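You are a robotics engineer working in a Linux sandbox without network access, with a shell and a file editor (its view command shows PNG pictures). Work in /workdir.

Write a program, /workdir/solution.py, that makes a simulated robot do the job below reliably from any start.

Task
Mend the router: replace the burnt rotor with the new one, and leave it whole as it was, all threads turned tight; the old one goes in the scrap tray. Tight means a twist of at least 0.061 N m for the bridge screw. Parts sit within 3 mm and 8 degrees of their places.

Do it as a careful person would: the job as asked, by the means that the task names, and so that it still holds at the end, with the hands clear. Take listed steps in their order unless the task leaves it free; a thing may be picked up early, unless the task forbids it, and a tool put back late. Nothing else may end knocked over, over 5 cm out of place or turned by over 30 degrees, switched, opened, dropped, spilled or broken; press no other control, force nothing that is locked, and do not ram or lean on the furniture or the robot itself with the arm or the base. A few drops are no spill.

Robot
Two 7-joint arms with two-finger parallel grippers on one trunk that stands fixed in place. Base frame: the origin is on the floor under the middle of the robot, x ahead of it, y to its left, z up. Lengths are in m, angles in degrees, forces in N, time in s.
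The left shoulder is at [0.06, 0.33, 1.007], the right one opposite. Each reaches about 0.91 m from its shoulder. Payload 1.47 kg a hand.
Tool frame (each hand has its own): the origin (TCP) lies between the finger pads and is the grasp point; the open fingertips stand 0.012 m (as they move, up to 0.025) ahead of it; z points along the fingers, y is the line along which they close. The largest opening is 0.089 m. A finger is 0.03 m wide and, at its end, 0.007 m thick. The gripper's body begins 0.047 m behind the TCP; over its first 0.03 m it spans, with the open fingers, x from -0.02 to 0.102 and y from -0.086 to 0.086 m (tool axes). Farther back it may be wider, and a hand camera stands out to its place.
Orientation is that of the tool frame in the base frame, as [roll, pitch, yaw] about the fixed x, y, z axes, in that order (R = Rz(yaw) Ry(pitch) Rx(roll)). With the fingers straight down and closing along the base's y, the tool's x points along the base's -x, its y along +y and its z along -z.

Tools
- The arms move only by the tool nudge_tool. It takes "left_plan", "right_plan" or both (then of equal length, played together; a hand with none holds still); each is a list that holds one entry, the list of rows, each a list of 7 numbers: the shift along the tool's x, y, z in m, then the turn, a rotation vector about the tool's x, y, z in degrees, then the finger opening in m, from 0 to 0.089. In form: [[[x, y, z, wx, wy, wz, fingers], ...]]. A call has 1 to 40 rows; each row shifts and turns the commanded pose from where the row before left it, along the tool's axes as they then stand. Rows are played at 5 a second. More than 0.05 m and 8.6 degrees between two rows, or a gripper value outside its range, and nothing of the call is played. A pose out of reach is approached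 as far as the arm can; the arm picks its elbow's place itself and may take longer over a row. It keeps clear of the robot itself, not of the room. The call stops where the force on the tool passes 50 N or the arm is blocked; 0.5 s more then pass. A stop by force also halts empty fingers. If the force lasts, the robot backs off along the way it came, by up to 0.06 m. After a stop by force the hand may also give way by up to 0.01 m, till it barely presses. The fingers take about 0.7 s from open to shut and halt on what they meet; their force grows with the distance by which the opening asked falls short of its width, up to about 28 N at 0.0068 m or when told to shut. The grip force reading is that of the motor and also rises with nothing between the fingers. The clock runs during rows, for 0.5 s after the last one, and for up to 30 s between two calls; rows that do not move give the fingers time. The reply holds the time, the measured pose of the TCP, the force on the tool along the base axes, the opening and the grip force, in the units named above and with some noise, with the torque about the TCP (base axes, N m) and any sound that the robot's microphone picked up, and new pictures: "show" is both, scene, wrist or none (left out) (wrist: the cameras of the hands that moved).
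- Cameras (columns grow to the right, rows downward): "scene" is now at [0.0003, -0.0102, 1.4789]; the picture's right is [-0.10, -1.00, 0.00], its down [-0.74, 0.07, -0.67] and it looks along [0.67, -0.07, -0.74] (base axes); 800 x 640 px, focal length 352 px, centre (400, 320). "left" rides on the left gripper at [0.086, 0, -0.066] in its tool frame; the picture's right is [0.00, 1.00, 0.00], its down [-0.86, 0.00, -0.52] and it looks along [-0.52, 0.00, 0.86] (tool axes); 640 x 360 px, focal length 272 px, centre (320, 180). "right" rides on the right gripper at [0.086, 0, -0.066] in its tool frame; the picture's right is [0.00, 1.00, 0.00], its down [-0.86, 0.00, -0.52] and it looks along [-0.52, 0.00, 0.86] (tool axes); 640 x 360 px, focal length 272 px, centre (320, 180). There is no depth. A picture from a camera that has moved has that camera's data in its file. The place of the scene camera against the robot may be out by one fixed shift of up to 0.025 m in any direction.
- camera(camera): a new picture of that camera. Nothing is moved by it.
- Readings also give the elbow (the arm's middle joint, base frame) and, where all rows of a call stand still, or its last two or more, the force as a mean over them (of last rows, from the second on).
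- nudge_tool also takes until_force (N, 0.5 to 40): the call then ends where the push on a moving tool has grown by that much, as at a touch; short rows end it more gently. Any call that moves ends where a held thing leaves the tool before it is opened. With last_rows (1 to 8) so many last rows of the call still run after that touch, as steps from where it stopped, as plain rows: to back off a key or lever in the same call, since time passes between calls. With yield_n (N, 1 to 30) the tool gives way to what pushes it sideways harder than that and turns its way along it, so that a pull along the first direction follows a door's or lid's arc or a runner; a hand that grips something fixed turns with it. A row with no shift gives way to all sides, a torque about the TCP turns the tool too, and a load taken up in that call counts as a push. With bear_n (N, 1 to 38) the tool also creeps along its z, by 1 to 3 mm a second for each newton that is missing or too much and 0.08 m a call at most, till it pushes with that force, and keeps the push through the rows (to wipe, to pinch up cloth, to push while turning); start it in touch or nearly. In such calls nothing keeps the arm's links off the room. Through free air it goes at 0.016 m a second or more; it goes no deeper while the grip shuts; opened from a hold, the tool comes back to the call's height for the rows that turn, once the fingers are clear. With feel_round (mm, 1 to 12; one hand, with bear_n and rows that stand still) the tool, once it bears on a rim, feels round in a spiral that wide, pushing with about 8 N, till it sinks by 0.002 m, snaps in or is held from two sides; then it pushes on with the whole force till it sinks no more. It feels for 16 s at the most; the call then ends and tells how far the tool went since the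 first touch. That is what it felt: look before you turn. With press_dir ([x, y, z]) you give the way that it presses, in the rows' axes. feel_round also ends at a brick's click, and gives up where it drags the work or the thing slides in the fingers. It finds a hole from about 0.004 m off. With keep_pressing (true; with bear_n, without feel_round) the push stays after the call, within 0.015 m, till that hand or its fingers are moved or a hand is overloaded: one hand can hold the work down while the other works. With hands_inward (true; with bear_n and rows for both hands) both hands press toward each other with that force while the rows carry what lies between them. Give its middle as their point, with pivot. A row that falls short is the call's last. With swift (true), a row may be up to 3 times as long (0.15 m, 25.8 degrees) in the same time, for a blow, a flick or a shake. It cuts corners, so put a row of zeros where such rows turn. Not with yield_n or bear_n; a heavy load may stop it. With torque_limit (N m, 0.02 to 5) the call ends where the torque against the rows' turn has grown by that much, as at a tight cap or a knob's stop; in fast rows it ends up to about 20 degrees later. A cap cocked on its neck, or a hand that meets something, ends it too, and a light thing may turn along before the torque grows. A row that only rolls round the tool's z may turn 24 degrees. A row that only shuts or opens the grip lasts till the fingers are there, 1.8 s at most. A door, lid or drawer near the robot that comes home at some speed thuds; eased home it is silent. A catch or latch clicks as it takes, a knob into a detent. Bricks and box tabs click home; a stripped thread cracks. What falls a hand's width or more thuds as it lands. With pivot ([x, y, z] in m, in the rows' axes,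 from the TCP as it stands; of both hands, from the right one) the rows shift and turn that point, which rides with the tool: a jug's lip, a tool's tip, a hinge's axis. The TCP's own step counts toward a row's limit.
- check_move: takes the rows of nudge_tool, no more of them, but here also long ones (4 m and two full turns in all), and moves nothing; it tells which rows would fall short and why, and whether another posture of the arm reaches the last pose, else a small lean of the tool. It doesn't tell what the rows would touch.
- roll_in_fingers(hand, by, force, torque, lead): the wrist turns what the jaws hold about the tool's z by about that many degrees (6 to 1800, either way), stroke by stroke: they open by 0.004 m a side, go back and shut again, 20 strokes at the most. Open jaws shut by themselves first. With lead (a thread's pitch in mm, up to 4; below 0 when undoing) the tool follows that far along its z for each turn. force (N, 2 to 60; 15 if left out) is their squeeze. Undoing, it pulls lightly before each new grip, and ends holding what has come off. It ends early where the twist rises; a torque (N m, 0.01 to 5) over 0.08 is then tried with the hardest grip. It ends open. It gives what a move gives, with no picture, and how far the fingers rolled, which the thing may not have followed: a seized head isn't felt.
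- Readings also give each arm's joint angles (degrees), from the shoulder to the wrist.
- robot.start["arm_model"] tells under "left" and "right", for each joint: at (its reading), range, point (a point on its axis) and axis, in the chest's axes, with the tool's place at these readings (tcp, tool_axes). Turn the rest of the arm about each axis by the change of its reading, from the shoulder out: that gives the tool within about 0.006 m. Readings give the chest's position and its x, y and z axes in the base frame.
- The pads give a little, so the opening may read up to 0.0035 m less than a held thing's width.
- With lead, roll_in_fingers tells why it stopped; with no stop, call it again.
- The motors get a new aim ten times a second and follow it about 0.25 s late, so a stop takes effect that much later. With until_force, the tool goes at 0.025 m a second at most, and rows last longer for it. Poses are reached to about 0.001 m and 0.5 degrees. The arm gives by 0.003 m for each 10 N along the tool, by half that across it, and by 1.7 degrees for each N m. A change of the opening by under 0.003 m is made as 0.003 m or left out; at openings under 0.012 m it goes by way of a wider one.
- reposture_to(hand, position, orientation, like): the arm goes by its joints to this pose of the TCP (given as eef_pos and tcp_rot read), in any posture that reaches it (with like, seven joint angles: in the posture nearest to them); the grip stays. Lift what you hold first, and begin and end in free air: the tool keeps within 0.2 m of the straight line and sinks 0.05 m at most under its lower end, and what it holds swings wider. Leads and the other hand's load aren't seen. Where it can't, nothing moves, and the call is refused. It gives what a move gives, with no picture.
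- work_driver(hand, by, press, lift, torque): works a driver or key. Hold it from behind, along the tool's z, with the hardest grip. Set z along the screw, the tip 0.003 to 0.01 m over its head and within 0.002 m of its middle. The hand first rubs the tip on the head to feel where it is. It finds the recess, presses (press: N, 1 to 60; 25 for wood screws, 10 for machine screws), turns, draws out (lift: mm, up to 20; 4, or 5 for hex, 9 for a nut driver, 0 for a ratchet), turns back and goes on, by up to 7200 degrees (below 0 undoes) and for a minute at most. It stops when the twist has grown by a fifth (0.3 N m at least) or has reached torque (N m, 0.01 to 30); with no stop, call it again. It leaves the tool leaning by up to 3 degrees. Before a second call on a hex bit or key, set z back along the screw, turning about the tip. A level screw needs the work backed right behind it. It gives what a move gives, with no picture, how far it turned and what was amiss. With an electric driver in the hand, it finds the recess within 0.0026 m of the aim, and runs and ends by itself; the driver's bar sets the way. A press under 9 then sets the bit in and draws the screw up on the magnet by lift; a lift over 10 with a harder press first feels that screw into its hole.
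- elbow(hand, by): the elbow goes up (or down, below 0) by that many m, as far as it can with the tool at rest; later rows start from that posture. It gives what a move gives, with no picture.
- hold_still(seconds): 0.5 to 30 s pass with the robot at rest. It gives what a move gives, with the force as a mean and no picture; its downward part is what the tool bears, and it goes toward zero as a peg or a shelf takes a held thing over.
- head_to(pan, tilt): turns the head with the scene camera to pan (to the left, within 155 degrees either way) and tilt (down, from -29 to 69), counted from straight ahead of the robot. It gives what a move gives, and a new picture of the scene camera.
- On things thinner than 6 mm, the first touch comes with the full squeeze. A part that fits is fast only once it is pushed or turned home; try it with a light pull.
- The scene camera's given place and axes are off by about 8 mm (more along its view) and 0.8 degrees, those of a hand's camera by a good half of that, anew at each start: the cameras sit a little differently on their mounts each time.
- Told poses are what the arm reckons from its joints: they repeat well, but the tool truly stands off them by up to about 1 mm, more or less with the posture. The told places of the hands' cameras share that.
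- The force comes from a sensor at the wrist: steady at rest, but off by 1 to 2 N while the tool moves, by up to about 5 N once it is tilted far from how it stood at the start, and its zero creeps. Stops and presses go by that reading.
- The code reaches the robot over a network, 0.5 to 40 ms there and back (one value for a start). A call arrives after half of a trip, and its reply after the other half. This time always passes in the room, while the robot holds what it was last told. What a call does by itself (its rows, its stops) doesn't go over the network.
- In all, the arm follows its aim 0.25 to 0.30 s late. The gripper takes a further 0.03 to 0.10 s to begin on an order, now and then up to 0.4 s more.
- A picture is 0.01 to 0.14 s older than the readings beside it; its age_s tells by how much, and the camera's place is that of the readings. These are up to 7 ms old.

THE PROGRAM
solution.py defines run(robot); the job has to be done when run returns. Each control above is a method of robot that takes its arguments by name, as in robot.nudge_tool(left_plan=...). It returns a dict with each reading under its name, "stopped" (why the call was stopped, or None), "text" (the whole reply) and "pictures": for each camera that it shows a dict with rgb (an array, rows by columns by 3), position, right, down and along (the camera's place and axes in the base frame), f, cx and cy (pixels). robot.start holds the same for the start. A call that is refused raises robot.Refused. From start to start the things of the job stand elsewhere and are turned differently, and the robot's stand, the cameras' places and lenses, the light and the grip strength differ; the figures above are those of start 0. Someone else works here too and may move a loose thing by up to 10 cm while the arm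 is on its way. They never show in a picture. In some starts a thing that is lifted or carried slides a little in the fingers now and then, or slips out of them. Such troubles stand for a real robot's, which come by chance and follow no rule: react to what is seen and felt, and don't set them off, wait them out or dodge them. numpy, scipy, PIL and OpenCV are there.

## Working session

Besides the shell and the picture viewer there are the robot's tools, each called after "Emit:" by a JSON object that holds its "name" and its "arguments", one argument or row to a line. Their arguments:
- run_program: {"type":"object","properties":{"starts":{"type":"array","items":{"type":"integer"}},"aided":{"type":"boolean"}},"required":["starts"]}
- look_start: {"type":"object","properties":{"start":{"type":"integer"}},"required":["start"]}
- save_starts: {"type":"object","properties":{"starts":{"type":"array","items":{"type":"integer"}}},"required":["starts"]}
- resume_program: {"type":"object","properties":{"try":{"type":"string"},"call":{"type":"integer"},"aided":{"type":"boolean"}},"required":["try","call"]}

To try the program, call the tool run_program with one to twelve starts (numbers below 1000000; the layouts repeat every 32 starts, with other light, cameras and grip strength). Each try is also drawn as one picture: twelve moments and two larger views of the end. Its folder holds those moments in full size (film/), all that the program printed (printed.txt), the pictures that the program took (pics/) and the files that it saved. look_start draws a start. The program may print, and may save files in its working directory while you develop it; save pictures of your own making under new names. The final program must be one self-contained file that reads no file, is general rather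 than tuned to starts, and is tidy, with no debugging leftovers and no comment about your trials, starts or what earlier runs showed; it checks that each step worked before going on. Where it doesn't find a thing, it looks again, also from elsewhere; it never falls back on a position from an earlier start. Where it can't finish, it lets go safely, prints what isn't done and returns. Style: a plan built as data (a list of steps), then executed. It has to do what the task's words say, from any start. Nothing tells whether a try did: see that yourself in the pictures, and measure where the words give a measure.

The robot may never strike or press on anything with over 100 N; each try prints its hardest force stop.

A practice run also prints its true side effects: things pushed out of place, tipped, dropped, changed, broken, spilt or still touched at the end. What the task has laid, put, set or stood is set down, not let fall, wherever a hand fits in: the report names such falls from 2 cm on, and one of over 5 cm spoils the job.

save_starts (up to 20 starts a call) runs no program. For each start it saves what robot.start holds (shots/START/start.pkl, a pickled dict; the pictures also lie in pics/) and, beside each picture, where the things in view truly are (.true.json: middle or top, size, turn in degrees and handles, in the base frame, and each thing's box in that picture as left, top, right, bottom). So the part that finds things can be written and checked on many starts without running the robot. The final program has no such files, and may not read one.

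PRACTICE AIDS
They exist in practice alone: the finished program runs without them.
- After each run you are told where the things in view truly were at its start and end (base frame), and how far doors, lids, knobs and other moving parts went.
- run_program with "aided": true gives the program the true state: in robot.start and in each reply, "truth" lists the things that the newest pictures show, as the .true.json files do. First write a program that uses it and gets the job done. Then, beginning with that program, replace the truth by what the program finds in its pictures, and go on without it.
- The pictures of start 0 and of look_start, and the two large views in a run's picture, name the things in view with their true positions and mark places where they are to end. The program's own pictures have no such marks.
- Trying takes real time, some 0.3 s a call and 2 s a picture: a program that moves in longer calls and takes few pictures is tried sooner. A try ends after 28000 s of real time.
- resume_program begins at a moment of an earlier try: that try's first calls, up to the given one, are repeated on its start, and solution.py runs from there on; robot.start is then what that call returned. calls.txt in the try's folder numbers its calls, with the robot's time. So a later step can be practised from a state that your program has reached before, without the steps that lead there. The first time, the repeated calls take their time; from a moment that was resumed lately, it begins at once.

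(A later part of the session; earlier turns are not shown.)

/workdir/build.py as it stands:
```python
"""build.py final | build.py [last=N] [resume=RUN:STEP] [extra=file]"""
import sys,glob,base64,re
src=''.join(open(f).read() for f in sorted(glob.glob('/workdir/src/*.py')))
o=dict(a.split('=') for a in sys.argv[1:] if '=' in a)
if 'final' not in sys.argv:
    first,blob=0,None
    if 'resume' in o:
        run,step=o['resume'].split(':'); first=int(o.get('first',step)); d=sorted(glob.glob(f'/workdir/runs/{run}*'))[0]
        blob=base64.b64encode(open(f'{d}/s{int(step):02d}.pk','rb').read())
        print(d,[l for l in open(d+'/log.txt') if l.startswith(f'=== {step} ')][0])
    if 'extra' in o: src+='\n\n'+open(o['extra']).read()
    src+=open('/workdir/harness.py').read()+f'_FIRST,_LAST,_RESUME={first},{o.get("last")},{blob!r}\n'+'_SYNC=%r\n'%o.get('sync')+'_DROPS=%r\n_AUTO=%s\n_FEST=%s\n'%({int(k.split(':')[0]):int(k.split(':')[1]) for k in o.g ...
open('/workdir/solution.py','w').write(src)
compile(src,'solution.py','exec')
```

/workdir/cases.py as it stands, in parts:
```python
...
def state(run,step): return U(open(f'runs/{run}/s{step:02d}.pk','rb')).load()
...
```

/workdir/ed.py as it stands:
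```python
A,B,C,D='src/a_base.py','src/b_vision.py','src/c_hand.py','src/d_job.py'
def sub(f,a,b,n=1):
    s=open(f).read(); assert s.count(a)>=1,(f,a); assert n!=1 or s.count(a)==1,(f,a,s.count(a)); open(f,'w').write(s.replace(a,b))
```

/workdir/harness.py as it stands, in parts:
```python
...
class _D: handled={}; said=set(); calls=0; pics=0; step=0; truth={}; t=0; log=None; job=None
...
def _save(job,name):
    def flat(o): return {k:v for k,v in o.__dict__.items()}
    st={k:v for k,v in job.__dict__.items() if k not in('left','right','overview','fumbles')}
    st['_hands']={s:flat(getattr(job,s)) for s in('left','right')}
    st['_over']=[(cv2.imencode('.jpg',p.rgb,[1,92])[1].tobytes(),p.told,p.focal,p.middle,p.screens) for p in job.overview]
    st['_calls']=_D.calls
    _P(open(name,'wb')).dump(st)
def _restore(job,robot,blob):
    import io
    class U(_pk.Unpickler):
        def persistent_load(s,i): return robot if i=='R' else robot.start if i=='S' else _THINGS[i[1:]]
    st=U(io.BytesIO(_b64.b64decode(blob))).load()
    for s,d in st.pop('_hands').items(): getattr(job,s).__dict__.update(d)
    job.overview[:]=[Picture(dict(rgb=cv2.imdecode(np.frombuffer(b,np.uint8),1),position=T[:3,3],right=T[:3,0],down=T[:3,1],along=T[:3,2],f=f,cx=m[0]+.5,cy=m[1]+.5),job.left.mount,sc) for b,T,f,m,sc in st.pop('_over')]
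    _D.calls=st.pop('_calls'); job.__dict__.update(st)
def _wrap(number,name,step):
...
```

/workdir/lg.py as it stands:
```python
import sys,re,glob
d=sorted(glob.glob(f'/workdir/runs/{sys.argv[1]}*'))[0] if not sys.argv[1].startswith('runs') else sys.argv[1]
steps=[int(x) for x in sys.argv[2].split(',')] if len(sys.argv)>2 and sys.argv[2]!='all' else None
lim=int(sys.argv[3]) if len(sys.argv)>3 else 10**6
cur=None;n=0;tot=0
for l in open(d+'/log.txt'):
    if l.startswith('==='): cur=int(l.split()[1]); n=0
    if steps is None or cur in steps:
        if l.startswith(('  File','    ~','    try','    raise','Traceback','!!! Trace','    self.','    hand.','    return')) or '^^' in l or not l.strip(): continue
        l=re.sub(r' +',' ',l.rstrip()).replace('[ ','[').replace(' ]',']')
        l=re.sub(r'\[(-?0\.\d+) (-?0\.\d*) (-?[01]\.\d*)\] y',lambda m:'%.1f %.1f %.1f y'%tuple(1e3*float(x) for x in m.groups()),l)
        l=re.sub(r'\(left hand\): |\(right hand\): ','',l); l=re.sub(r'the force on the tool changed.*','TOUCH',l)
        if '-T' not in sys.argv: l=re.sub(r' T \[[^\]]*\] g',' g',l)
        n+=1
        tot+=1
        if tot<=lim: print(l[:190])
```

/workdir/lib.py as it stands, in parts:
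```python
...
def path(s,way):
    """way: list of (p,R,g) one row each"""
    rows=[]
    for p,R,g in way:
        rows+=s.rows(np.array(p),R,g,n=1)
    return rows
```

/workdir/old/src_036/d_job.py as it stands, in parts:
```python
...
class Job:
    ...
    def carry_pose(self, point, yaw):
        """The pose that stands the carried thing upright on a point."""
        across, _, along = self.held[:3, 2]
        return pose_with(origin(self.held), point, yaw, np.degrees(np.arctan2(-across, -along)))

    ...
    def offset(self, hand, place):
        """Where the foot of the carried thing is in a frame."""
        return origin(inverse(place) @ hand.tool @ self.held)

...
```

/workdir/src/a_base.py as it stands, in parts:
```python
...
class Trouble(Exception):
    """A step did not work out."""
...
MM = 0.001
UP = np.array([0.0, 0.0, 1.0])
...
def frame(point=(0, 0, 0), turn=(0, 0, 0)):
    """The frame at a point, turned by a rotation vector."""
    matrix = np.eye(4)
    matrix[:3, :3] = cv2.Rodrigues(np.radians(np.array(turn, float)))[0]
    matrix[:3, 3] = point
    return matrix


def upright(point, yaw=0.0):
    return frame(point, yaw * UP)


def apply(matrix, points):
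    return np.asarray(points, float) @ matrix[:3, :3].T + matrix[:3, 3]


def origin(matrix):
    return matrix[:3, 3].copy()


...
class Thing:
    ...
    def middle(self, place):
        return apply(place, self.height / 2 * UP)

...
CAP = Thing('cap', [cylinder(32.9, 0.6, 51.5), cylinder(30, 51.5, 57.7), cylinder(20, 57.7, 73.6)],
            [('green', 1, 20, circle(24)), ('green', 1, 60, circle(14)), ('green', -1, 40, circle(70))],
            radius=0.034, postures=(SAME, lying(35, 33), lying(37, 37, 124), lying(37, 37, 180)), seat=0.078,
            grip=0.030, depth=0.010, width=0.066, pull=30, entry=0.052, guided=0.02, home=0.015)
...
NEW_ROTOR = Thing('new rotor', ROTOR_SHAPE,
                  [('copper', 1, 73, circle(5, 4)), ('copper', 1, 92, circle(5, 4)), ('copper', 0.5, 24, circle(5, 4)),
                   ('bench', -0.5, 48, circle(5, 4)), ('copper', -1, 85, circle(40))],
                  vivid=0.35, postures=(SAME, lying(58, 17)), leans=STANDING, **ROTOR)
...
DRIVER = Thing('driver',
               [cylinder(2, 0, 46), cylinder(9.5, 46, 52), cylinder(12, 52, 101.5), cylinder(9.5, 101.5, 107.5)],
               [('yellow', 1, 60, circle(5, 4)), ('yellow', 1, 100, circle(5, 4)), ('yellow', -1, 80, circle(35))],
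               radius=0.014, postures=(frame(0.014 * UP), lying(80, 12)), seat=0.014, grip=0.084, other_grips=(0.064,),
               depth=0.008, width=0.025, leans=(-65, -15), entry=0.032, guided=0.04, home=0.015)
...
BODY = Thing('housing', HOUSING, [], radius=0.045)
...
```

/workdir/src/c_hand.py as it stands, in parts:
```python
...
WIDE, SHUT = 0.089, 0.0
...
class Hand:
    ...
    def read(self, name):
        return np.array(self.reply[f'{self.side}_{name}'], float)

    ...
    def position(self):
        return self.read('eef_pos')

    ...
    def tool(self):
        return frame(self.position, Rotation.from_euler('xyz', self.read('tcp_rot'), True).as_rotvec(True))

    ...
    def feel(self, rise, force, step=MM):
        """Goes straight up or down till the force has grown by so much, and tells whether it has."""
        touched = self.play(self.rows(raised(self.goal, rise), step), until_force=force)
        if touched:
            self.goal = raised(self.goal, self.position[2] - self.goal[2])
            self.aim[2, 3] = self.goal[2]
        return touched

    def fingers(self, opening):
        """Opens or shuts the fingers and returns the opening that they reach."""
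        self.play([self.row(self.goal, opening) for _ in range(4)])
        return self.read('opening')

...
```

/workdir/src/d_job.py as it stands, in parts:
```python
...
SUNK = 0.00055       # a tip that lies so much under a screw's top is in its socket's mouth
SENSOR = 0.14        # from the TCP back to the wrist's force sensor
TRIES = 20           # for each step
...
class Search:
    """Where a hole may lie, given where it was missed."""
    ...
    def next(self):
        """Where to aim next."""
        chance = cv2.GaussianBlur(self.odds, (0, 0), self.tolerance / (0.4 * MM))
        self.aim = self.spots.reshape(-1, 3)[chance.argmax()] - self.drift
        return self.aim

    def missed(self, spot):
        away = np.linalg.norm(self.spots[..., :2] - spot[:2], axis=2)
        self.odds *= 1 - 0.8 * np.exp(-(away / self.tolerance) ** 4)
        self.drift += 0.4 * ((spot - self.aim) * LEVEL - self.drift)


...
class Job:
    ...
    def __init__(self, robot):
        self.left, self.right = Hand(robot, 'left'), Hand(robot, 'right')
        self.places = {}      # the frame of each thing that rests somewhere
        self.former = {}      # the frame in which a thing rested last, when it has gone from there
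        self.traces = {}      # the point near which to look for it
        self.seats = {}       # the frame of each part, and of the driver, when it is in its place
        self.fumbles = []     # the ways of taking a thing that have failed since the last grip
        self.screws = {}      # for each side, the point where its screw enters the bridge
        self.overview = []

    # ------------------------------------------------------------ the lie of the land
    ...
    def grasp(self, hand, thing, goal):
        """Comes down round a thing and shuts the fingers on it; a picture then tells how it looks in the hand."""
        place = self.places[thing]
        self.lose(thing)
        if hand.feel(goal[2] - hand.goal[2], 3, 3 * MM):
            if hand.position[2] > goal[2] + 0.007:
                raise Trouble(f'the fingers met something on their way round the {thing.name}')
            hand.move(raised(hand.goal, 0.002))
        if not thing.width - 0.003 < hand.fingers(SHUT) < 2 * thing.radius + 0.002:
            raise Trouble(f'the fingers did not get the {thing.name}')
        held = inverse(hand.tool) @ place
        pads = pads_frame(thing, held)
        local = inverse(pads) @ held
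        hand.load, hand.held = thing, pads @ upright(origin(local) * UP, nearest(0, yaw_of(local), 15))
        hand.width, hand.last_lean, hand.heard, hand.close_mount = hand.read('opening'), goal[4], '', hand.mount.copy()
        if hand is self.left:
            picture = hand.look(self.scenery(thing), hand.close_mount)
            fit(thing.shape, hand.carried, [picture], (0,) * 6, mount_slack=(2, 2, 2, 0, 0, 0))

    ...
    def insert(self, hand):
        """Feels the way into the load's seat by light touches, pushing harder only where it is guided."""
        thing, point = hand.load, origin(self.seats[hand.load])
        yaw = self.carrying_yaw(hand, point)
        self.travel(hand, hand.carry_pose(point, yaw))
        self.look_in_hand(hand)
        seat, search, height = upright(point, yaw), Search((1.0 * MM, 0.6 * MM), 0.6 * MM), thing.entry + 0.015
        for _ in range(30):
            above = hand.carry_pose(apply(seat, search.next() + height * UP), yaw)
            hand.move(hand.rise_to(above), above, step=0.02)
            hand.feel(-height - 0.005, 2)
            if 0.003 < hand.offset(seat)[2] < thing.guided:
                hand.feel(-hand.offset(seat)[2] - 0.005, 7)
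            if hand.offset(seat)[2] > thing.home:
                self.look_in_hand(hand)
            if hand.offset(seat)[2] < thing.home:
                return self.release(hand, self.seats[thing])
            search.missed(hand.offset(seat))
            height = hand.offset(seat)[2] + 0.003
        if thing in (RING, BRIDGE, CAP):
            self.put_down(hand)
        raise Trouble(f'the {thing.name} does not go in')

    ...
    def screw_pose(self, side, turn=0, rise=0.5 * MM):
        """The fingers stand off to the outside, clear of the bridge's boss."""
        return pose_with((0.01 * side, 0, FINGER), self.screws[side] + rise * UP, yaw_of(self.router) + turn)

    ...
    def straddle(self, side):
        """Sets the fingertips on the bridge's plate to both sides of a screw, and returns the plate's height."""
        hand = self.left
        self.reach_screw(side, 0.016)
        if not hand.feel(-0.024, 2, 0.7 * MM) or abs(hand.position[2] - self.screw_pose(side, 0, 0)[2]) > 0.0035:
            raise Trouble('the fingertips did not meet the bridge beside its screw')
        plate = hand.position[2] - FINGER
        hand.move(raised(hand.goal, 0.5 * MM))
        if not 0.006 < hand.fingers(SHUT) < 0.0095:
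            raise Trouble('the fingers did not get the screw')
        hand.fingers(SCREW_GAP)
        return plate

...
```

```bash
cd /workdir && sed -n 1,30p cases.py | cut -c1-200; cat > y2.py <<'EOF'
from cases import *
import re,sys
for d in sorted(glob.glob('runs/05[1-4]*')+glob.glob('runs/04[6-9]*')):
    run=d.split('/')[1]
    if not os.path.exists(d+'/s01.pk') or not os.path.exists(d+'/s00.pk'): continue
    st=state(run,1); P=st['places']; L=open(d+'/log.txt').read()
    def T(n):
        m=re.search(r'T %s \[\(([^)]*)\)'%n,L); return np.array(eval(m.group(1))[:3]) if m else np.full(3,np.nan)
    e=lambda th,n:np.round((th.middle(P[th])-T(n))*1e3,1)
    print(run,'z %.1f'%((P[BODY][2,3]-0.74)*1e3),'router',e(CAP,'router cap')[:2],'driver',e(DRIVER,'hex screwdriver')[:2],'new',e(NEW_ROTOR,'new rotor')[:2],'mount',np.round(origin(st['_hands']['left']['mount'])*1e3,1))
EOF
python y2.py
```

```text
"""Offline cases of locate(): every group of look_round pictures that was followed by a find."""
import pickle,glob,re,io,os,sys,time
exec(''.join(open(f).read() for f in sorted(glob.glob('/workdir/src/*.py'))))
np.set_printoptions(precision=3, suppress=True, linewidth=170)
THINGS={t.name:t for t in list(globals().values()) if isinstance(t,Thing)}
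class U(pickle.Unpickler):
    def persistent_load(s,i): return None if i in('R','S') else THINGS.get(i[1:],i)
def state(run,step): return U(open(f'runs/{run}/s{step:02d}.pk','rb')).load()
def load(f,mount=None):
    d=pickle.load(open(f,'rb'))
    p=Picture(d,d['mount'].copy() if mount is None else mount,d['screens']); p.d=d; p.name=f; return p
def overview(st):
    m=st['_hands']['left']['mount']
    return [Picture(dict(rgb=cv2.imdecode(np.frombuffer(b,np.uint8),1),position=T[:3,3],right=T[:3,0],down=T[:3,1],along=T[:3,2],f=f,cx=c[0]+.5,cy=c[1]+.5),m,sc) for b,T,f,c,sc in st['_over']]
def listing(first=30):
    out=[]
    for lg in sorted(glob.glob('runs/0*/log.txt')):
        run=lg.split('/')[1]
        if int(run[:3])<first: continue
        step=0; pics=[]; prev=''; tr={}
        L=open(lg).read().split('\n')
        for i,l in enumerate(L):
            if l.startswith('==='): step=int(l.split()[1]); pics=[]
            m=re.match(r'\s+T (.*) (\[\(.*)',l)
            if m: tr[m[1]]=eval(m[2])[0]
            if 'picture p' in l:
                pics=pics+[l.split()[-1]] if 'look_round' in prev else []
            elif re.match(r'\s*\d+ ',l): prev=l
            m=re.match(r'\s+find (cap|bridge|brush ring|new rotor|burnt rotor|driver|scrap tray) ',l)
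            if m and step>0 and len(pics)>=4:
046_start10 z -0.2 router [-0.6 -0.2] driver [ 0.5 -0.3] new [-0.2 -0.2] mount [ 0.9 -0.7  1.6]
046_start16 z -0.7 router [-1.   0.6] driver [-0.3  0.7] new [-1.3  0.7] mount [-1.9  0.5  4.8]
046_start17 z -0.6 router [-0.6  0.2] driver [0.1 0.1] new [-0.1  0.1] mount [ 3.3 -3.1  5. ]
046_start18 z 0.1 router [-0.6  0.6] driver [0.4 0.6] new [-0.2  0.4] mount [ 6.1 -2.4  4.1]
046_start20 z 0.5 router [-0.2  0.4] driver [ 0.9 -0.4] new [ 0.5 -0.1] mount [-1.5  2.1  8.1]
046_start21 z 0.7 router [-0.6 -0.4] driver [-1.1 -0.7] new [-0.1 -0.7] mount [ 5.1  0.1 -3.6]
046_start22 z 1.2 router [-0.2  0.1] driver [ 0.5 -1.1] new [0.3 0.3] mount [ 8.8 -1.5  3.5]
046_start23 z 0.9 router [ 0.1 -0. ] driver [0.4 0.2] new [0.5 0.2] mount [-3.8  3.6 -1.4]
047_start10 z -0.2 router [-0.7 -0.2] driver [ 0.4 -0.1] new [-0.3 -0.2] mount [ 0.9 -0.7  1.6]
047_start16 z 0.5 router [-1.1  0.7] driver [-0.3  0.9] new [-1.4  0.9] mount [-2.1  1.3  3.9]
047_start20 z 0.6 router [-0.2  0.4] driver [ 1.2 -0.6] new [ 0.5 -0. ] mount [-1.6  2.3  8. ]
047_start23 z 1.7 router [-0.1 -0. ] driver [0.2 0.3] new [0.4 0.2] mount [-3.7  4.2 -2.1]
047_start24 z 0.7 router [-1.2 -0.4] driver [-0.  -0.4] new [-0.1 -0.6] mount [-2.4  2.3  8.4]
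047_start25 z 1.3 router [-0.5  0.7] driver [-0.7  0.5] new [0.5 0.9] mount [2.6 0.1 5.8]
047_start26 z 0.3 router [-1.   0.1] driver [-1.2  0.4] new [-1.2 -0.3] mount [ 0.5 -2.1 -2.8]
047_start27 z 0.8 router [-0.5  0.9] driver [-0.1  1.6] new [-0.1  0.7] mount [-0.9  1.3  5.6]
048_start28 z 0.7 router [-0.7  0.8] driver [1.2 1.4] new [-0.   1.3] mount [-1.6  0.9  3.5]
048_start29 z 1.2 router [-0.5  0.3] driver [0.7 0.7] new [-0.4 -0.2] mount [-0.1 -1.5  7.8]
048_start30 z -0.6 router [-0.4 -0.7] driver [ 1.2 -0.5] new [ 0.4 -0.7] mount [0.7 1.6 8.7]
048_start31 z 2.5 router [-0.9  0. ] driver [-1.5  0.4] new [-0.7  0.4] mount [ 3.3 -4.  -2.8]
048_start32 z 0.5 router [-0.2 -1. ] driver [ 0.9 -1.8] new [ 0.1 -1.1] mount [-4.   1.  -9.6]
048_start33 z -2.1 router [ 0.8 -0.5] driver [ 2.1 -0.7] new [ 1.4 -1. ] mount [-4.9 -0.5  2. ]
048_start34 z 1.1 router [-1.2 -0.6] driver [-1.3 -1.4] new [-0.7 -1.1] mount [-1.1 -2.6 -1.1]
048_start35 z 2.7 router [-0.2  0.3] driver [ 0.1 -0. ] new [0.2 0.1] mount [ 3.4 -3.3 -3.6]
051_start39 z -0.1 router [0.  0.8] driver [ 1.1 -0.2] new [0.6 0.5] mount [1.9 3.3 0.2]
051_start40 z 1.5 router [ 0.1 -0.5] driver [ 0.3 -0.2] new [ 0.6 -0.8] mount [1.8 3.1 1. ]
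051_start41 z 1.3 router [-0.4 -0.5] driver [-0.6 -1.3] new [ 0.1 -0.5] mount [-2.5  2.7 -3.2]
051_start43 z 1.4 router [-1.  -0.7] driver [-1.5 -0.5] new [-0.7 -0.4] mount [3.1 1.7 1.9]
051_start44 z 0.3 router [-0.4 -0.4] driver [-0.5 -1.1] new [-0.3 -0.4] mount [ 1.5  1.9 -3.2]
051_start46 z 1.4 router [-1.  -1.4] driver [-1.  -1.8] new [-0. -1.] mount [-1.8 -4.1  9.1]
051_start49 z 2.5 router [-0.8  0.3] driver [-0.8  0. ] new [-0.3  0.4] mount [ 1.3  1.6 -7. ]
051_start53 z 0.9 router [-0.8 -0.6] driver [ 0.  -1.2] new [-0.1 -0.8] mount [-6.   5.8 -3.1]
053_start107 z 0.8 router [0.  0.7] driver [1.  1.5] new [0.6 0.8] mount [3.1 0.7 0.7]
054_start108 z 0.6 router [0.3 1.7] driver [0.1 2.3] new [-1.9  1.5] mount [-3.4  1.2 -4.4]
054_start109 z -0.6 router [ 0.7 -1.9] driver [ 1.5 -2.5] new [ 1.9 -2.1] mount [-1.4 -0.4  9.3]
054_start110 z 2.2 router [-0.6 -0.6] driver [-1.1 -0. ] new [ 0.1 -0.3] mount [-3.1 -0.3 -4. ]
054_start111 z 1.3 router [-0.9 -0.2] driver [-0.3 -1.5] new [-0.6 -0.3] mount [-0.1  5.  -5.1]
054_start112 z -0.0 router [-0.2 -0.2] driver [0.5 0.1] new [-0.4  0.1] mount [ 3.1 -0.1  5.5]
054_start113 z -0.3 router [-0.8 -0.1] driver [-0.5  0.4] new [-0.3 -0.1] mount [ 0.2 -2.4 -7. ]
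054_start114 z 0.9 router [0.1 0. ] driver [1.3 0.1] new [ 0.5 -0.2] mount [-1.7  2.2  4.6]
054_start115 z 3.2 router [-1.1  0.1] driver [0.1 0.5] new [-0.9 -0.2] mount [5.1 0.6 0.1]
054_start116 z -1.1 router [-1.4  0.1] driver [ 0.5 -0.5] new [-0.8 -0.1] mount [3.3 0.9 3.3]
054_start117 z 0.1 router [ 0.4 -1.5] driver [ 1.1 -2.9] new [ 0.9 -1.9] mount [ 1.9 -2.  -3.5]
054_start118 z -0.0 router [-1.   0.8] driver [ 0.1 -0.3] new [-0.7  1.2] mount [-2.4  1.6  8. ]
054_start139 z 0.5 router [-0.2 -0.1] driver [-0.2  0.3] new [0.3 0.1] mount [-2.8  1.5 -1.9]
```

```bash
cd /workdir && python lg.py 054_start109 16 | grep "MISSED\|!!!" | awk '$4+0<31.5 || /!!!/ {print NR,$0}'; python lg.py 054_start109 16 | tail -16 | cut -c1-140; for s in 109 117 108 111; do python lg.py 054_start$s 14 | grep -A5 "grasp.feel" | grep -v GRASP| cut -c1-130; echo $s misses $(python lg.py 054_start$s 16 | grep -c MISSED); done; for d in runs/054*; do echo -n "${d:14}:"; for st in 9 10 11 14 15 16 17; do echo -n " $(python lg.py $d $st | grep -c MISSED)"; done; echo; done
```

```text
31 !!! Trouble('the driver does not go in')
49  MISSED [-0.85 -2.39 30.52]
55  MISSED [-1.33 -2.5 29.71]
62 !!! Trouble('the driver does not go in')
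77  MISSED [-1.64 -2.45 30.51]
79  MISSED [-1.48 -2.09 30.92]
93 !!! Trouble('the driver does not go in')
 700 1616.6 insert.move r n3 729.5 -220.7 878.9 y-151 l-20 e [1. 1.1 -0.2] F [2.3 -0.2 -1.4] g 0.024
 T hex screwdriver [(0.732, -0.22, 0.843, -84.0, 2)]
 701 1618.2 insert.feel r n40 728.7 -221.1 876.2 y-151 l-20 e [0.2 0.7 36.8] F [2.3 -0.5 -0.8] g 0.024 5 TOUCH
 T hex screwdriver [(0.731, -0.22, 0.84, -84.0, 2)]
 702 1620.1 insert.feel r n37 728.9 -221.1 876.2 y-151 l-20 e [0.4 0.7 36.8] F [2.5 -0.4 -0.3] g 0.024 7 TOUCH
 MISSED [2.33 -0.38 31.82]
 703 1621.2 insert.move r n3 732.1 -218.4 879.2 y-151 l-20 e [0.8 0.9 -0.] F [2.2 -0.4 -1.2] g 0.024
 T hex screwdriver [(0.734, -0.217, 0.843, -84.0, 2)]
 704 1622.8 insert.feel r n40 732.3 -218.2 876.3 y-151 l-20 e [1. 1.1 36.9] F [2.7 -0.2 -0.6] g 0.024 5 TOUCH
 T hex screwdriver [(0.734, -0.217, 0.84, -84.0, 2)]
 705 1630.9 insert.feel r n37 731.5 -217.6 844.3 y-151 l-20 e [0.2 1.7 4.9] F [3.1 1.7 -0.2] g 0.024 37 TOUCH
 T hex screwdriver [(0.733, -0.216, 0.808, -84.0, 2)]
 706 1632.4 let_go.fingers r n4 731.4 -218.1 844.2 y-151 l-20 e [0.1 1.2 -0.1] F [2.2 -0.3 -0.7] g 0.042
 707 1634.0 release.move r n5 731.8 -219.1 893.7 y-151 l-20 e [0.5 0.2 -0.6] F [2.4 0.1 -1.] g 0.042
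 picture p16_055.pkl
 support release 0.45
 293 918.4 grasp.feel r n18 730.9 -219.7 844.4 y-151 l-20 e [-0.2 0.1 -0.5] F [2.5 0.1 -1.5] g 0.0451
 294 919.9 grasp.fingers r n4 730.2 -218.3 844.4 y-151 l-20 e [-0.9 1.5 -0.5] F [1.2 2.1 -1.3] g 0.024
 T hex screwdriver [(0.733, -0.217, 0.808, -83.0, 1)]
 295 923.3 lift.feel r n14 730.8 -219.7 884.6 y-151 l-20 e [-0.3 0.1 -0.3] F [2.1 -0.2 -1.7] g 0.024
 T hex screwdriver [(0.733, -0.218, 0.849, -84.0, 1)]
109 misses 113
 244 851.5 grasp.feel r n18 630.4 -169.7 845.6 y-143 l-20 e [-0.5 -0.1 0.] F [0.1 0. -0.7] g 0.0449
 245 853.3 grasp.fingers r n4 630.0 -168.9 845.8 y-143 l-20 e [-0.9 0.7 0.2] F [-1.6 1.8 -0.7] g 0.0247
 T hex screwdriver [(0.633, -0.166, 0.808, -80.0, 1)]
 246 856.6 lift.feel r n14 630.8 -169.6 885.7 y-143 l-20 e [-0.1 -0. 0.1] F [0.1 0.1 -1.4] g 0.0247
 T hex screwdriver [(0.634, -0.167, 0.848, -80.0, 1)]
117 misses 16
 242 861.8 grasp.feel r n18 729.6 -115.6 845.6 y-144 l-20 e [-0.3 -0.3 -0.5] F [0.1 0.2 -0.2] g 0.0447
 243 863.5 grasp.fingers r n4 729.8 -116.1 845.7 y-144 l-20 e [-0.1 -0.8 -0.4] F [1.1 -1.4 -0.3] g 0.0245
 T hex screwdriver [(0.732, -0.115, 0.808, -80.0, 1)]
 244 866.9 lift.feel r n14 729.7 -115.5 885.8 y-144 l-20 e [-0.2 -0.2 -0.3] F [0.2 -0.2 -1.] g 0.0245
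 T hex screwdriver [(0.732, -0.114, 0.848, -80.0, 1)]
108 misses 0
 241 846.3 grasp.feel r n18 630.2 -119.4 847.5 y-139 l-20 e [0.6 -1.1 0.7] F [-0.4 0.1 0.5] g 0.0452
 242 847.8 grasp.fingers r n4 630.0 -119.1 847.5 y-139 l-20 e [0.4 -0.8 0.7] F [-1.2 0.9 0.7] g 0.0252
 T hex screwdriver [(0.633, -0.116, 0.808, -81.0, 1)]
 243 851.2 lift.feel r n14 629.9 -119.1 887.9 y-139 l-20 e [0.3 -0.8 1.1] F [-0.3 0.1 -0.3] g 0.0252
 T hex screwdriver [(0.633, -0.116, 0.849, -80.0, 1)]
111 misses 3
108: 2 0 0 0 1 0 0
109: 5 12 0 5 0 113 0
110: 0 0 1 0 0 0 0
111: 0 0 1 1 1 3 0
112: 0 0 0 0 0 0 0
113: 0 0 0 0 0 0 0
114: 0 0 0 1 0 0 0
115: 0 2 0 0 1 0 0
116: 9 1 0 0 0 0 0
117: 0 0 2 0 0 16 0
118: 0 0 0 9 0 0 0
139: 0 0 0 1 0 0 0
```

```bash
cd /workdir && cat > /tmp/e4.py <<'EOF'
from ed import *
sub(D,'''        if not hand.feel(-0.024, 2, 0.7 * MM) or abs(hand.position[2] - self.screw_pose(side, 0, 0)[2]) > 0.0035:
''','''        if not hand.feel(-0.027, 2, 0.7 * MM) or abs(hand.position[2] - self.screw_pose(side, 0, 0)[2]) > 0.006:
''')
sub(D,'''        if not thing.width - 0.003 < hand.fingers(SHUT) < 2 * thing.radius + 0.002:
            raise Trouble(f'the fingers did not get the {thing.name}')
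''','''        unloaded = hand.read('force')
        if not thing.width - 0.003 < hand.fingers(SHUT) < 2 * thing.radius + 0.002:
            raise Trouble(f'the fingers did not get the {thing.name}')
        if thing is DRIVER and np.allclose(place, self.seats[thing]):
            across = hand.tool[:3, 1]
            self.seats[thing] = frame(GIVE * (hand.read('force') - unloaded) @ across * across) @ place
''')
sub(D,'''        hand.width, hand.last_lean, hand.heard, hand.close_mount = hand.read('opening'), goal[4], '', hand.mount.copy()
''','''        hand.width, hand.last_lean, hand.heard, hand.close_mount = hand.read('opening'), goal[4], '', hand.mount.copy()
        self.search = Search((1.0 * MM, 0.6 * MM), 0.6 * MM)
''')
sub(D,'''        seat, search, height = upright(point, yaw), Search((1.0 * MM, 0.6 * MM), 0.6 * MM), thing.entry + 0.015
        for _ in range(30):
            above = hand.carry_pose(apply(seat, search.next() + height * UP), yaw)
''','''        seat, height = upright(point, yaw), thing.entry + 0.015
        for _ in range(30):
            above = hand.carry_pose(apply(seat, self.search.next() + height * UP), yaw)
''')
sub(D,"            search.missed(hand.offset(seat))\n","            self.search.missed(hand.offset(seat))\n")
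sub(D,"        self.overview = []\n","        self.search = None    # for the way into its seat of the thing that was taken last\n        self.overview = []    # the pictures of the bench as it was at first\n")
sub(D,"SENSOR = 0.14 ","GIVE = 0.0011        # m for each N with which the driver, in its rack, draws the hand to the side\nSENSOR = 0.14 ")
sub('harness.py',"not in('left','right','overview','fumbles')","not in('left','right','overview','fumbles','search')")
sub('harness.py',"    _D.calls=st.pop('_calls'); job","    job.search=Search((1.0*MM,0.6*MM),0.6*MM); _D.calls=st.pop('_calls'); job")
EOF
PYTHONPATH=. python /tmp/e4.py; grep -n "seats\[DRIVER\]\|seats\[thing\]" src/d_job.py | cut -c1-140; python build.py
```

```text
201:        self.places[DRIVER] = self.seats[DRIVER] = upright(rack, bearing(origin(place) - self.right.shoulder) - 180)
217:            stack = [frame(rise * UP) @ self.seats[thing] for rise in np.arange(0, thing.entry + 0.004, 0.002)]
257:        x, y, z = origin(inverse(self.seats[thing]) @ self.places[thing])
262:        return np.linalg.norm(origin(place - self.seats[thing])[:2]) > 0.02
291:        seat, ways, awkward = self.seats[thing], [(yaw_of(place), 0), (yaw_of(place) + 180, 0)], []
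382:        if thing is DRIVER and np.allclose(place, self.seats[thing]):
384:            self.seats[thing] = frame(GIVE * (hand.read('force') - unloaded) @ across * across) @ place
509:                return self.release(hand, self.seats[thing])
684:        return upright(self.screws[side] + HEAD * UP, yaw_of(self.seats[DRIVER]))
```

Emit:
{"name": "run_program", "arguments": {
  "starts": [119,120,121,122,123,124,125,126,127,128,129,130],
  "aided": true
}}

```text
start 119: the program ran to its end; ended at 1073 s after 321 calls; force stops 0; side effects: none; picture: runs/055_start119/film.png
truly, at the start (base frame, m): new rotor middle [0.49, 0.07, 0.8], turned 67.0 degrees; router cap middle [0.649, 0.044, 0.856], turned -81.0 degrees; scrap tray inside top [0.588, -0.2, 0.744], turned -71.0 degrees
truly, at the end (base frame, m): router cap middle [0.649, 0.044, 0.856], turned -81.0 degrees; burnt rotor middle [0.584, -0.198, 0.761], turned -162.0 degrees; scrap tray inside top [0.588, -0.2, 0.744], turned -71.0 degrees
The router is mended.
end: t 1073.0 calls 321 pictures 41

start 120: the program ran to its end; ended at 1141 s after 349 calls; force stops 0; side effects: none; picture: runs/055_start120/film.png
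truly, at the start (base frame, m): new rotor middle [0.55, 0.211, 0.8], turned 84.0 degrees; router cap middle [0.599, 0.044, 0.856], turned -81.0 degrees; scrap tray inside top [0.498, -0.171, 0.744], turned -43.0 degrees
truly, at the end (base frame, m): router cap middle [0.599, 0.044, 0.857], turned -87.0 degrees; burnt rotor middle [0.496, -0.165, 0.761], turned 48.0 degrees; scrap tray inside top [0.498, -0.171, 0.744], turned -43.0 degrees
! 1 t56 stopped in row 12 (left hand): the held thing left the tool; the comma
The router is mended.
end: t 1140.6 calls 349 pictures 45

start 121: the program ran to its end; ended at 1052 s after 316 calls; force stops 0; side effects: none; picture: runs/055_start121/film.png
truly, at the start (base frame, m): new rotor middle [0.49, 0.078, 0.8], turned -20.0 degrees; router cap middle [0.599, -0.006, 0.856], turned -81.0 degrees; scrap tray inside top [0.529, -0.202, 0.744], turned -114.0 degrees; scrap tray middle [0.529, -0.202, 0.754], turned -114.0 degrees; hex screwdriver middle [0.682, -0.216, 0.808], turned -81.0 degrees
truly, at the end (base frame, m): router cap middle [0.599, -0.006, 0.856], turned -81.0 degrees; burnt rotor middle [0.532, -0.195, 0.762], turned 150.0 degrees; scrap tray inside top [0.529, -0.202, 0.744], turned -114.0 degrees
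The router is mended.
end: t 1052.1 calls 316 pictures 41

start 122: the program ran to its end; ended at 1095 s after 330 calls; force stops 1, the hardest at 50 N; side effects: none; picture: runs/055_start122/film.png
truly, at the start (base frame, m): new rotor middle [0.631, 0.364, 0.8], turned 81.0 degrees; router cap middle [0.549, 0.144, 0.856], turned -81.0 degrees; scrap tray inside top [0.445, -0.061, 0.744], turned -94.0 degrees
truly, at the end (base frame, m): router cap middle [0.549, 0.144, 0.856], turned -81.0 degrees; burnt rotor middle [0.441, -0.067, 0.761], turned 177.0 degrees; scrap tray inside top [0.445, -0.061, 0.744], turned -94.0 degrees
! 12 t592 stopped in row 1 (left hand): the force on the tool passed its limit a
The router is mended.
end: t 1095.3 calls 330 pictures 41

start 123: the program ran to its end; ended at 1066 s after 328 calls; force stops 0; side effects: none; picture: runs/055_start123/film.png
truly, at the start (base frame, m): new rotor middle [0.505, 0.153, 0.8], turned -17.0 degrees; router cap middle [0.649, 0.044, 0.856], turned -81.0 degrees; scrap tray inside top [0.501, -0.116, 0.744], turned -71.0 degrees; scrap tray middle [0.501, -0.116, 0.754], turned -71.0 degrees
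truly, at the end (base frame, m): router cap middle [0.649, 0.044, 0.856], turned -81.0 degrees; burnt rotor middle [0.503, -0.111, 0.762], turned 19.0 degrees; scrap tray inside top [0.501, -0.116, 0.744], turned -71.0 degrees
The router is mended.
end: t 1066.0 calls 328 pictures 47

start 124: the program ran to its end; ended at 1201 s after 379 calls; force stops 0; side effects: none; picture: runs/055_start124/film.png
truly, at the start (base frame, m): new rotor middle [0.747, 0.081, 0.8], turned -144.0 degrees; router cap middle [0.649, 0.044, 0.856], turned -81.0 degrees; scrap tray inside top [0.588, -0.174, 0.744], turned -93.0 degrees; scrap tray middle [0.588, -0.174, 0.754], turned -93.0 degrees
truly, at the end (base frame, m): router cap middle [0.649, 0.044, 0.856], turned -81.0 degrees; burnt rotor middle [0.586, -0.17, 0.761], turned 177.0 degrees; scrap tray inside top [0.588, -0.175, 0.744], turned -93.0 degrees
! 9 t471 stopped in row 4 (left hand): the held thing left the tool; the comman
! 10 t598 stopped in row 9 (left hand): the held thing left the tool; the comman
The router is mended.
end: t 1200.7 calls 379 pictures 64

start 125: the program ran to its end; ended at 1790 s after 544 calls; force stops 0; side effects: none; picture: runs/055_start125/film.png
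truly, at the start (base frame, m): new rotor middle [0.383, 0.048, 0.8], turned 15.0 degrees; router cap middle [0.549, -0.006, 0.856], turned -81.0 degrees; scrap tray inside top [0.461, -0.244, 0.744], turned -95.0 degrees; scrap tray middle [0.461, -0.244, 0.754], turned -95.0 degrees; hex screwdriver middle [0.632, -0.216, 0.808], turned -81.0 degrees
truly, at the end (base frame, m): new rotor middle [0.549, -0.006, 0.81], turned -164.0 degrees; brush ring middle [0.549, -0.006, 0.835], turned -81.0 degrees; bearing bridge middle [0.534, 0.005, 0.859], turned 159.0 degrees; router cap middle [0.448, 0.142, 0.778], turned -81.0 degrees; burnt rotor middle [0.458, -0.237, 0.761], turned 175.0 degrees; scrap tray inside top [0.461, -0.244, 0.744], turned -95.0 degrees
! 6 t371 stopped in row 10 (left hand): the held thing left the tool; the comma
  LOCATED BADLY d0 tilt 0 (0.534, 0.1, 0.751, -179.0, 180)
! 7 t440 stopped in row 20 (left hand): the held thing left the tool; the comma
! 11 t640 the fingers met something on their way round the bridge
  LOCATED BADLY d1 tilt 0 (0.534, 0.1, 0.751, -179.0, 180)
! 11 t844 the bridge does not go in
! 11 t888 the bridge did not stay where it was put
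! 11 t1132 the bridge is not to be seen
! 11 t1434 the bridge is not to be seen
! 11 t1754 the bridge is not to be seen
Could not put the bridge on: the bridge is not to be seen.
Not done: put the bridge on; run the first screw in; run the second screw in; tighten the first screw; tighten the second screw; put the driver back; put the cap on; press the cap home; take the hands away
end: t 1789.9 calls 544 pictures 169

start 126: the program ran to its end; ended at 1078 s after 331 calls; force stops 0; side effects: none; picture: runs/055_start126/film.png
truly, at the start (base frame, m): new rotor middle [0.726, 0.05, 0.8], turned -106.0 degrees; router cap middle [0.649, 0.044, 0.856], turned -81.0 degrees; scrap tray inside top [0.542, -0.228, 0.744], turned -63.0 degrees; scrap tray middle [0.542, -0.228, 0.754], turned -63.0 degrees
truly, at the end (base frame, m): router cap middle [0.649, 0.044, 0.856], turned -81.0 degrees; burnt rotor middle [0.542, -0.218, 0.761], turned 28.0 degrees; scrap tray inside top [0.542, -0.228, 0.744], turned -63.0 degrees
The router is mended.
end: t 1078.2 calls 331 pictures 42

start 127: the program ran to its end; ended at 1074 s after 324 calls; force stops 0; side effects: none; picture: runs/055_start127/film.png
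truly, at the start (base frame, m): new rotor middle [0.507, 0.116, 0.8], turned -9.0 degrees; router cap middle [0.649, 0.094, 0.856], turned -81.0 degrees; scrap tray inside top [0.52, -0.081, 0.744], turned -70.0 degrees; scrap tray middle [0.52, -0.081, 0.754], turned -70.0 degrees
truly, at the end (base frame, m): router cap middle [0.649, 0.094, 0.856], turned -81.0 degrees; burnt rotor middle [0.516, -0.076, 0.761], turned -160.0 degrees; scrap tray inside top [0.52, -0.081, 0.744], turned -70.0 degrees
The router is mended.
end: t 1074.2 calls 324 pictures 41

start 128: the program ran to its end; ended at 1101 s after 337 calls; force stops 0; side effects: none; picture: runs/055_start128/film.png
truly, at the start (base frame, m): new rotor middle [0.631, 0.18, 0.8], turned 177.0 degrees; router cap middle [0.649, -0.006, 0.856], turned -81.0 degrees; scrap tray inside top [0.553, -0.302, 0.744], turned -63.0 degrees
truly, at the end (base frame, m): router cap middle [0.649, -0.006, 0.856], turned -81.0 degrees; burnt rotor middle [0.548, -0.3, 0.761], turned -153.0 degrees; scrap tray inside top [0.553, -0.302, 0.744], turned -63.0 degrees
The router is mended.
end: t 1101.0 calls 337 pictures 45

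start 129: the program ran to its end; ended at 1078 s after 328 calls; force stops 0; side effects: none; picture: runs/055_start129/film.png
truly, at the start (base frame, m): new rotor middle [0.499, 0.035, 0.8], turned 152.0 degrees; router cap middle [0.599, 0.044, 0.856], turned -81.0 degrees; scrap tray inside top [0.529, -0.123, 0.744], turned -73.0 degrees; scrap tray middle [0.529, -0.123, 0.754], turned -73.0 degrees
truly, at the end (base frame, m): router cap middle [0.599, 0.044, 0.857], turned -81.0 degrees; burnt rotor middle [0.528, -0.112, 0.762], turned 17.0 degrees; scrap tray inside top [0.529, -0.123, 0.744], turned -73.0 degrees
  moved router cap step 17 call 298 d66 tilt 0
! 17 t999 the cap has moved
The router is mended.
end: t 1077.7 calls 328 pictures 43

start 130: the program ran to its end; ended at 1101 s after 337 calls; force stops 0; side effects: none; picture: runs/055_start130/film.png
truly, at the start (base frame, m): new rotor middle [0.758, 0.012, 0.8], turned -115.0 degrees; router cap middle [0.649, 0.044, 0.856], turned -81.0 degrees; scrap tray inside top [0.586, -0.231, 0.744], turned -47.0 degrees; scrap tray middle [0.586, -0.231, 0.754], turned -47.0 degrees
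truly, at the end (base frame, m): router cap middle [0.649, 0.044, 0.856], turned -81.0 degrees; burnt rotor middle [0.583, -0.226, 0.762], turned 43.0 degrees; scrap tray inside top [0.586, -0.231, 0.744], turned -47.0 degrees
! 9 t495 the left hand fell short of its goal
The router is mended.
end: t 1101.0 calls 337 pictures 45
```

```bash
cd /workdir; python lg.py 055_start125 6 60 | cut -c1-200; python lg.py 055_start122 12 22 | cut -c1-170; python lg.py 055_start130 9 | grep -B8 -A3 '!!!' | cut -c1-170
```

```text
=== 6 set the bridge aside (call 93, t 356)
 94 358.2 travel.move l n9 548.9 -5.9 949.7 y99 l0 e [0.3 -0.2 -0.3] F [0.3 -0.2 0.] g 0.0437
 95 359.4 pick_up.move l n3 548.5 -5.3 915.0 y99 l0 e [-0.1 0.4 -0.1] F [0.2 -0.4 -0.8] g 0.0437
 96 362.5 grasp.feel l n13 548.5 -5.5 876.7 y99 l0 e [-0.1 0.2 0.] F [-0.2 -0.2 -0.2] g 0.0437
 97 364.3 grasp.fingers l n4 548.6 -5.5 876.7 y99 l0 e [-0. 0.2 0.] F [0. 0. -0.1] g 0.0237
 T brush ring [(0.549, -0.006, 0.835, -81.0, 0)]
 T bearing bridge [(0.548, -0.005, 0.858, -81.0, 1)]
 T bridge screw [(0.545, 0.017, 0.859, 165.0, 0), (0.552, -0.029, 0.859, 143.0, 0)]
 T burnt rotor [(0.549, -0.006, 0.81, -81.0, 0)]
 picture p06_010.pkl
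 GRASP bridge [0.19 0.00 30.00 | -0.00 -180.00 -0.00] mount [-0.69 -0.93 -0.14 | -0.00 -0.00 -0.00]
 99 367.7 lift.feel l n14 548.6 -5.1 916.7 y99 l0 e [-0. 0.6 -0.] F [0.1 0. -0.4] g 0.0237
 T bearing bridge [(0.548, -0.005, 0.898, -80.0, 4)]
 T bridge screw [(0.545, 0.017, 0.896, 166.0, 4), (0.553, -0.028, 0.892, 144.0, 4)]
 T burnt rotor [(0.549, -0.005, 0.81, -81.0, 1)]
 100 371.1 travel.move l n20 471.7 145.2 870.7 y99 l0 e [71.1 -141.3 65.7] F [0.3 -0.3 -0.3] g 0.0 J[45 4 -21 129 2 47 -58] thud 10 the held thing left the tool; the comma
 T bearing bridge [(0.534, 0.1, 0.751, -179.0, 180)]
 T bridge screw [(0.556, 0.1, 0.75, -141.0, 180), (0.512, 0.099, 0.751, -86.0, 180)]
!!! Trouble('stopped in row 10 the held thing left the tool; the commanded pose is now the measured one')
 101 372.4 back_off.fingers l n4 471.7 145.3 870.7 y99 l-0 e [0. 0.1 0.] F [0.3 -0.5 -0.3] g 0.0
 102 374.0 let_go.fingers l n4 471.7 145.3 870.7 y99 l-0 e [0. 0.1 0.] F [0.2 -0.3 -0.3] g 0.008
 103 376.6 back_off.feel l n10 472.3 145.7 910.7 y99 l-0 e [0.6 0.5 -0.] F [0.2 -0.1 -0.6] g 0.008
 104 380.9 gather.move l n19 380.5 150.3 1080.4 y0 l0 e [0.5 0.3 0.4] F [0.4 -0.5 -0.9] g 0.008 J[58 -24 -22 120 -9 82 -142]
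 105 381.9 reposture l [0.3805 0.1503 1.0802] J [51 -23 -17 120 -7 82 -144] E [0.03 0.39 1.3]
=== 6 set the bridge aside (call 105, t 382)
 106 384.4 look_round.move l n10 392.5 131.5 954.6 y10 l25 e [-0.4 0.3 -0.1] F [-0.6 0. -1.] g 0.008
 T bridge screw [(0.512, 0.099, 0.751, -86.0, 180)]
 picture p06_011.pkl
 108 388.5 look_round.move l n17 471.3 145.1 954.8 y100 l0 e [-0.4 -0. 0.1] F [-0.4 -0.5 -0.3] g 0.008 J[31 -3 -7 122 -1 61 -55]
 T bridge screw [(0.556, 0.1, 0.75, -141.0, 180), (0.512, 0.099, 0.751, -86.0, 180)]
 picture p06_012.pkl
 110 391.9 look_round.move l n14 471.4 145.5 954.7 y190 l0 e [-0.3 0.4 0.] F [-0.1 0. -0.4] g 0.008 J[28 -3 -4 122 0 61 34]
 picture p06_013.pkl
 112 395.7 look_round.move l n16 458.7 214.4 954.6 y280 l20 e [-0.9 0.4 -0.1] F [-0.1 0.1 0.1] g 0.008 J[17 -14 -9 137 21 53 96]
 T bridge screw [(0.512, 0.099, 0.751, -86.0, 180)]
 picture p06_014.pkl
 find bridge ('[533.77 99.90 739.70 | 0.00 0.00 3.19]', 'support 0.44') 7.0s
 find bridge ('[535.74 112.36 748.04 | 76.00 0.50 0.64]', 'support 0.40') 12.0s
 evidence 0.41 [534. 100. 751.] tilt 0
 evidence 0.37 [536. 101. 751.] tilt 76
 evidence 0.44 [534. 100. 747.] tilt 1
 evidence 0.43 [534. 100. 746.] tilt 2
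 evidence 0.39 [534. 101. 748.] tilt 74
 evidence 0.40 [534. 101. 748.] tilt 75
 evidence 0.16 [555. -6. 856.] tilt 23
 evidence 0.18 [552. -3. 857.] tilt 25
 LOCATED bridge d 0 tilt 0 true (0.534, 0.1, 0.751, -179.0, 180)
=== 12 run the first screw in (call 189, t 581)
 190 582.0 reach_screw.move l n2 548.7 143.9 927.3 y99 l0 e [0.1 -0.2 0.3] F [0. 0.2 -0.2] g 0.0412
 191 583.5 reach_screw.move l n5 543.1 176.7 902.2 y99 l0 e [-0.3 0.2 -0.5] F [-0.1 0.3 -0.1] g 0.0164
 192 590.0 straddle.feel l n39 543.8 176.6 884.4 y99 l0 e [0.4 0.1 8.7] F [-0.2 0.4 0.4] g 0.0164 30 TOUCH
 193 590.9 straddle.move l n2 543.8 176.5 884.4 y99 l0 e [0.4 -0. -0.5] F [-0.2 0.4 -0.1] g 0.0164
 194 591.8 straddle.fingers l n4 543.5 176.1 887.1 y99 l0 e [0.1 -0.4 2.2] F [1.1 0. 2.1] g 0.008 1 the force on the tool passed its limit a
 T bearing bridge [(0.549, 0.144, 0.858, -80.0, 0)]
 T bridge screw [(0.545, 0.167, 0.859, 175.0, 0), (0.552, 0.121, 0.859, 152.0, 0)]
!!! Trouble('stopped in row 1 the force on the tool passed its limit at 50 N (the readings are from after the stop); the commanded pose is now the measured one')
 195 593.4 let_go.fingers l n4 543.6 175.4 885.9 y99 l-0 e [0.1 -0.7 -1.2] F [0. 0.3 -0.1] g 0.016
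 196 596.0 back_off.feel l n10 543.7 175.8 925.9 y99 l-0 e [0.2 -0.3 -1.2] F [0.2 0.3 -0.2] g 0.016
 197 600.7 gather.move l n21 380.1 150.2 1079.7 y0 l0 e [0.1 0.2 -0.3] F [0.1 0.3 -0.3] g 0.016 J[120 -58 -52 115 -44 104 -108]
 198 602.9 reposture l [0.3797 0.15 1.0793] J [49 -23 -16 120 -6 82 -145] E [0.03 0.39 1.3]
=== 12 run the first screw in (call 198, t 603)
 199 607.4 travel.move l n20 543.4 176.8 950.9 y99 l0 e [0. 0.3 0.9] F [-0.1 0.2 -0.2] g 0.016 J[36 8 -19 110 3 62 -66]
 200 608.4 reach_screw.move l n2 543.3 176.8 950.9 y99 l0 e [-0.1 0.3 0.9] F [0. 0.1 -0.2] g 0.016
 201 609.9 reach_screw.move l n5 543.3 177.1 903.3 y99 l0 e [-0.1 0.6 0.6] F [0. 0.2 0.] g 0.016
 202 616.6 straddle.feel l n39 543.8 176.8 884.8 y99 l0 e [0.4 0.3 9.1] F [-0.2 0.5 0.7] g 0.016 30 TOUCH
 T bearing bridge [(0.549, 0.144, 0.858, -81.0, 0)]
 203 617.5 straddle.move l n2 543.8 176.7 884.9 y99 l0 e [0.4 0.2 -0.4] F [0.1 0.2 0.1] g 0.016
 204 619.1 straddle.fingers l n4 543.5 176.7 885.3 y99 l0 e [0.1 0.2 0.] F [-0.2 0.4 -0.2] g 0.008
 T new rotor [(0.549, 0.144, 0.81, -99.0, 0)]
 picture p09_024.pkl
 support look_in_hand 0.18
 support look_in_hand 0.05
 HELD new rotor change [0.33 0.19 -2.84 | 4.49 -7.78 -0.00] TAKEN
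 154 494.5 insert.move l n5 648.1 50.5 953.8 y279 l27 e [1. -0.7 6.9] F [-2. 0.9 4.2] g 0.0223
 T new rotor [(0.65, 0.036, 0.91, 133.0, 18)]
 155 495.4 insert.move l n2 647.9 53.2 952.8 y279 l27 e [0.8 2. 5.9] F [-4.1 3.1 11.6] g 0.0223
 T new rotor [(0.65, 0.038, 0.909, 133.0, 20)]
!!! OutOfReach('the left hand fell short of its goal')
 156 496.8 back_off.fingers l n4 647.9 53.3 952.8 y279 l27 e [0. 0.1 0.] F [-3.9 3.2 11.5] g 0.0223
 157 499.3 back_off.feel l n10 646.3 50.6 980.9 y279 l27 e [-1.6 -2.6 -11.9] F [-0.8 0.1 -4.2] g 0.0223
 T new rotor [(0.649, 0.036, 0.937, 133.0, 19)]
```

```bash
cd /workdir && cat x7.py | head -20; ls runs/055_start125/p06* | tr '\n' ' ' | sed 's/runs.055_start125.//g'
```

```text
from dv2 import *
ims=[]
for f in sys.argv[1:]:
    f=glob.glob('runs/'+f+'*')[0]
    p=load(f); im=p.rgb[...,::-1].copy(); cv2.putText(im,f[5:],(3,12),0,0.5,(0,255,255),1); ims.append(im)
sheet(ims,2 if len(ims)<5 else 3)
p06_010.pkl p06_011.pkl p06_012.pkl p06_013.pkl p06_014.pkl 
```

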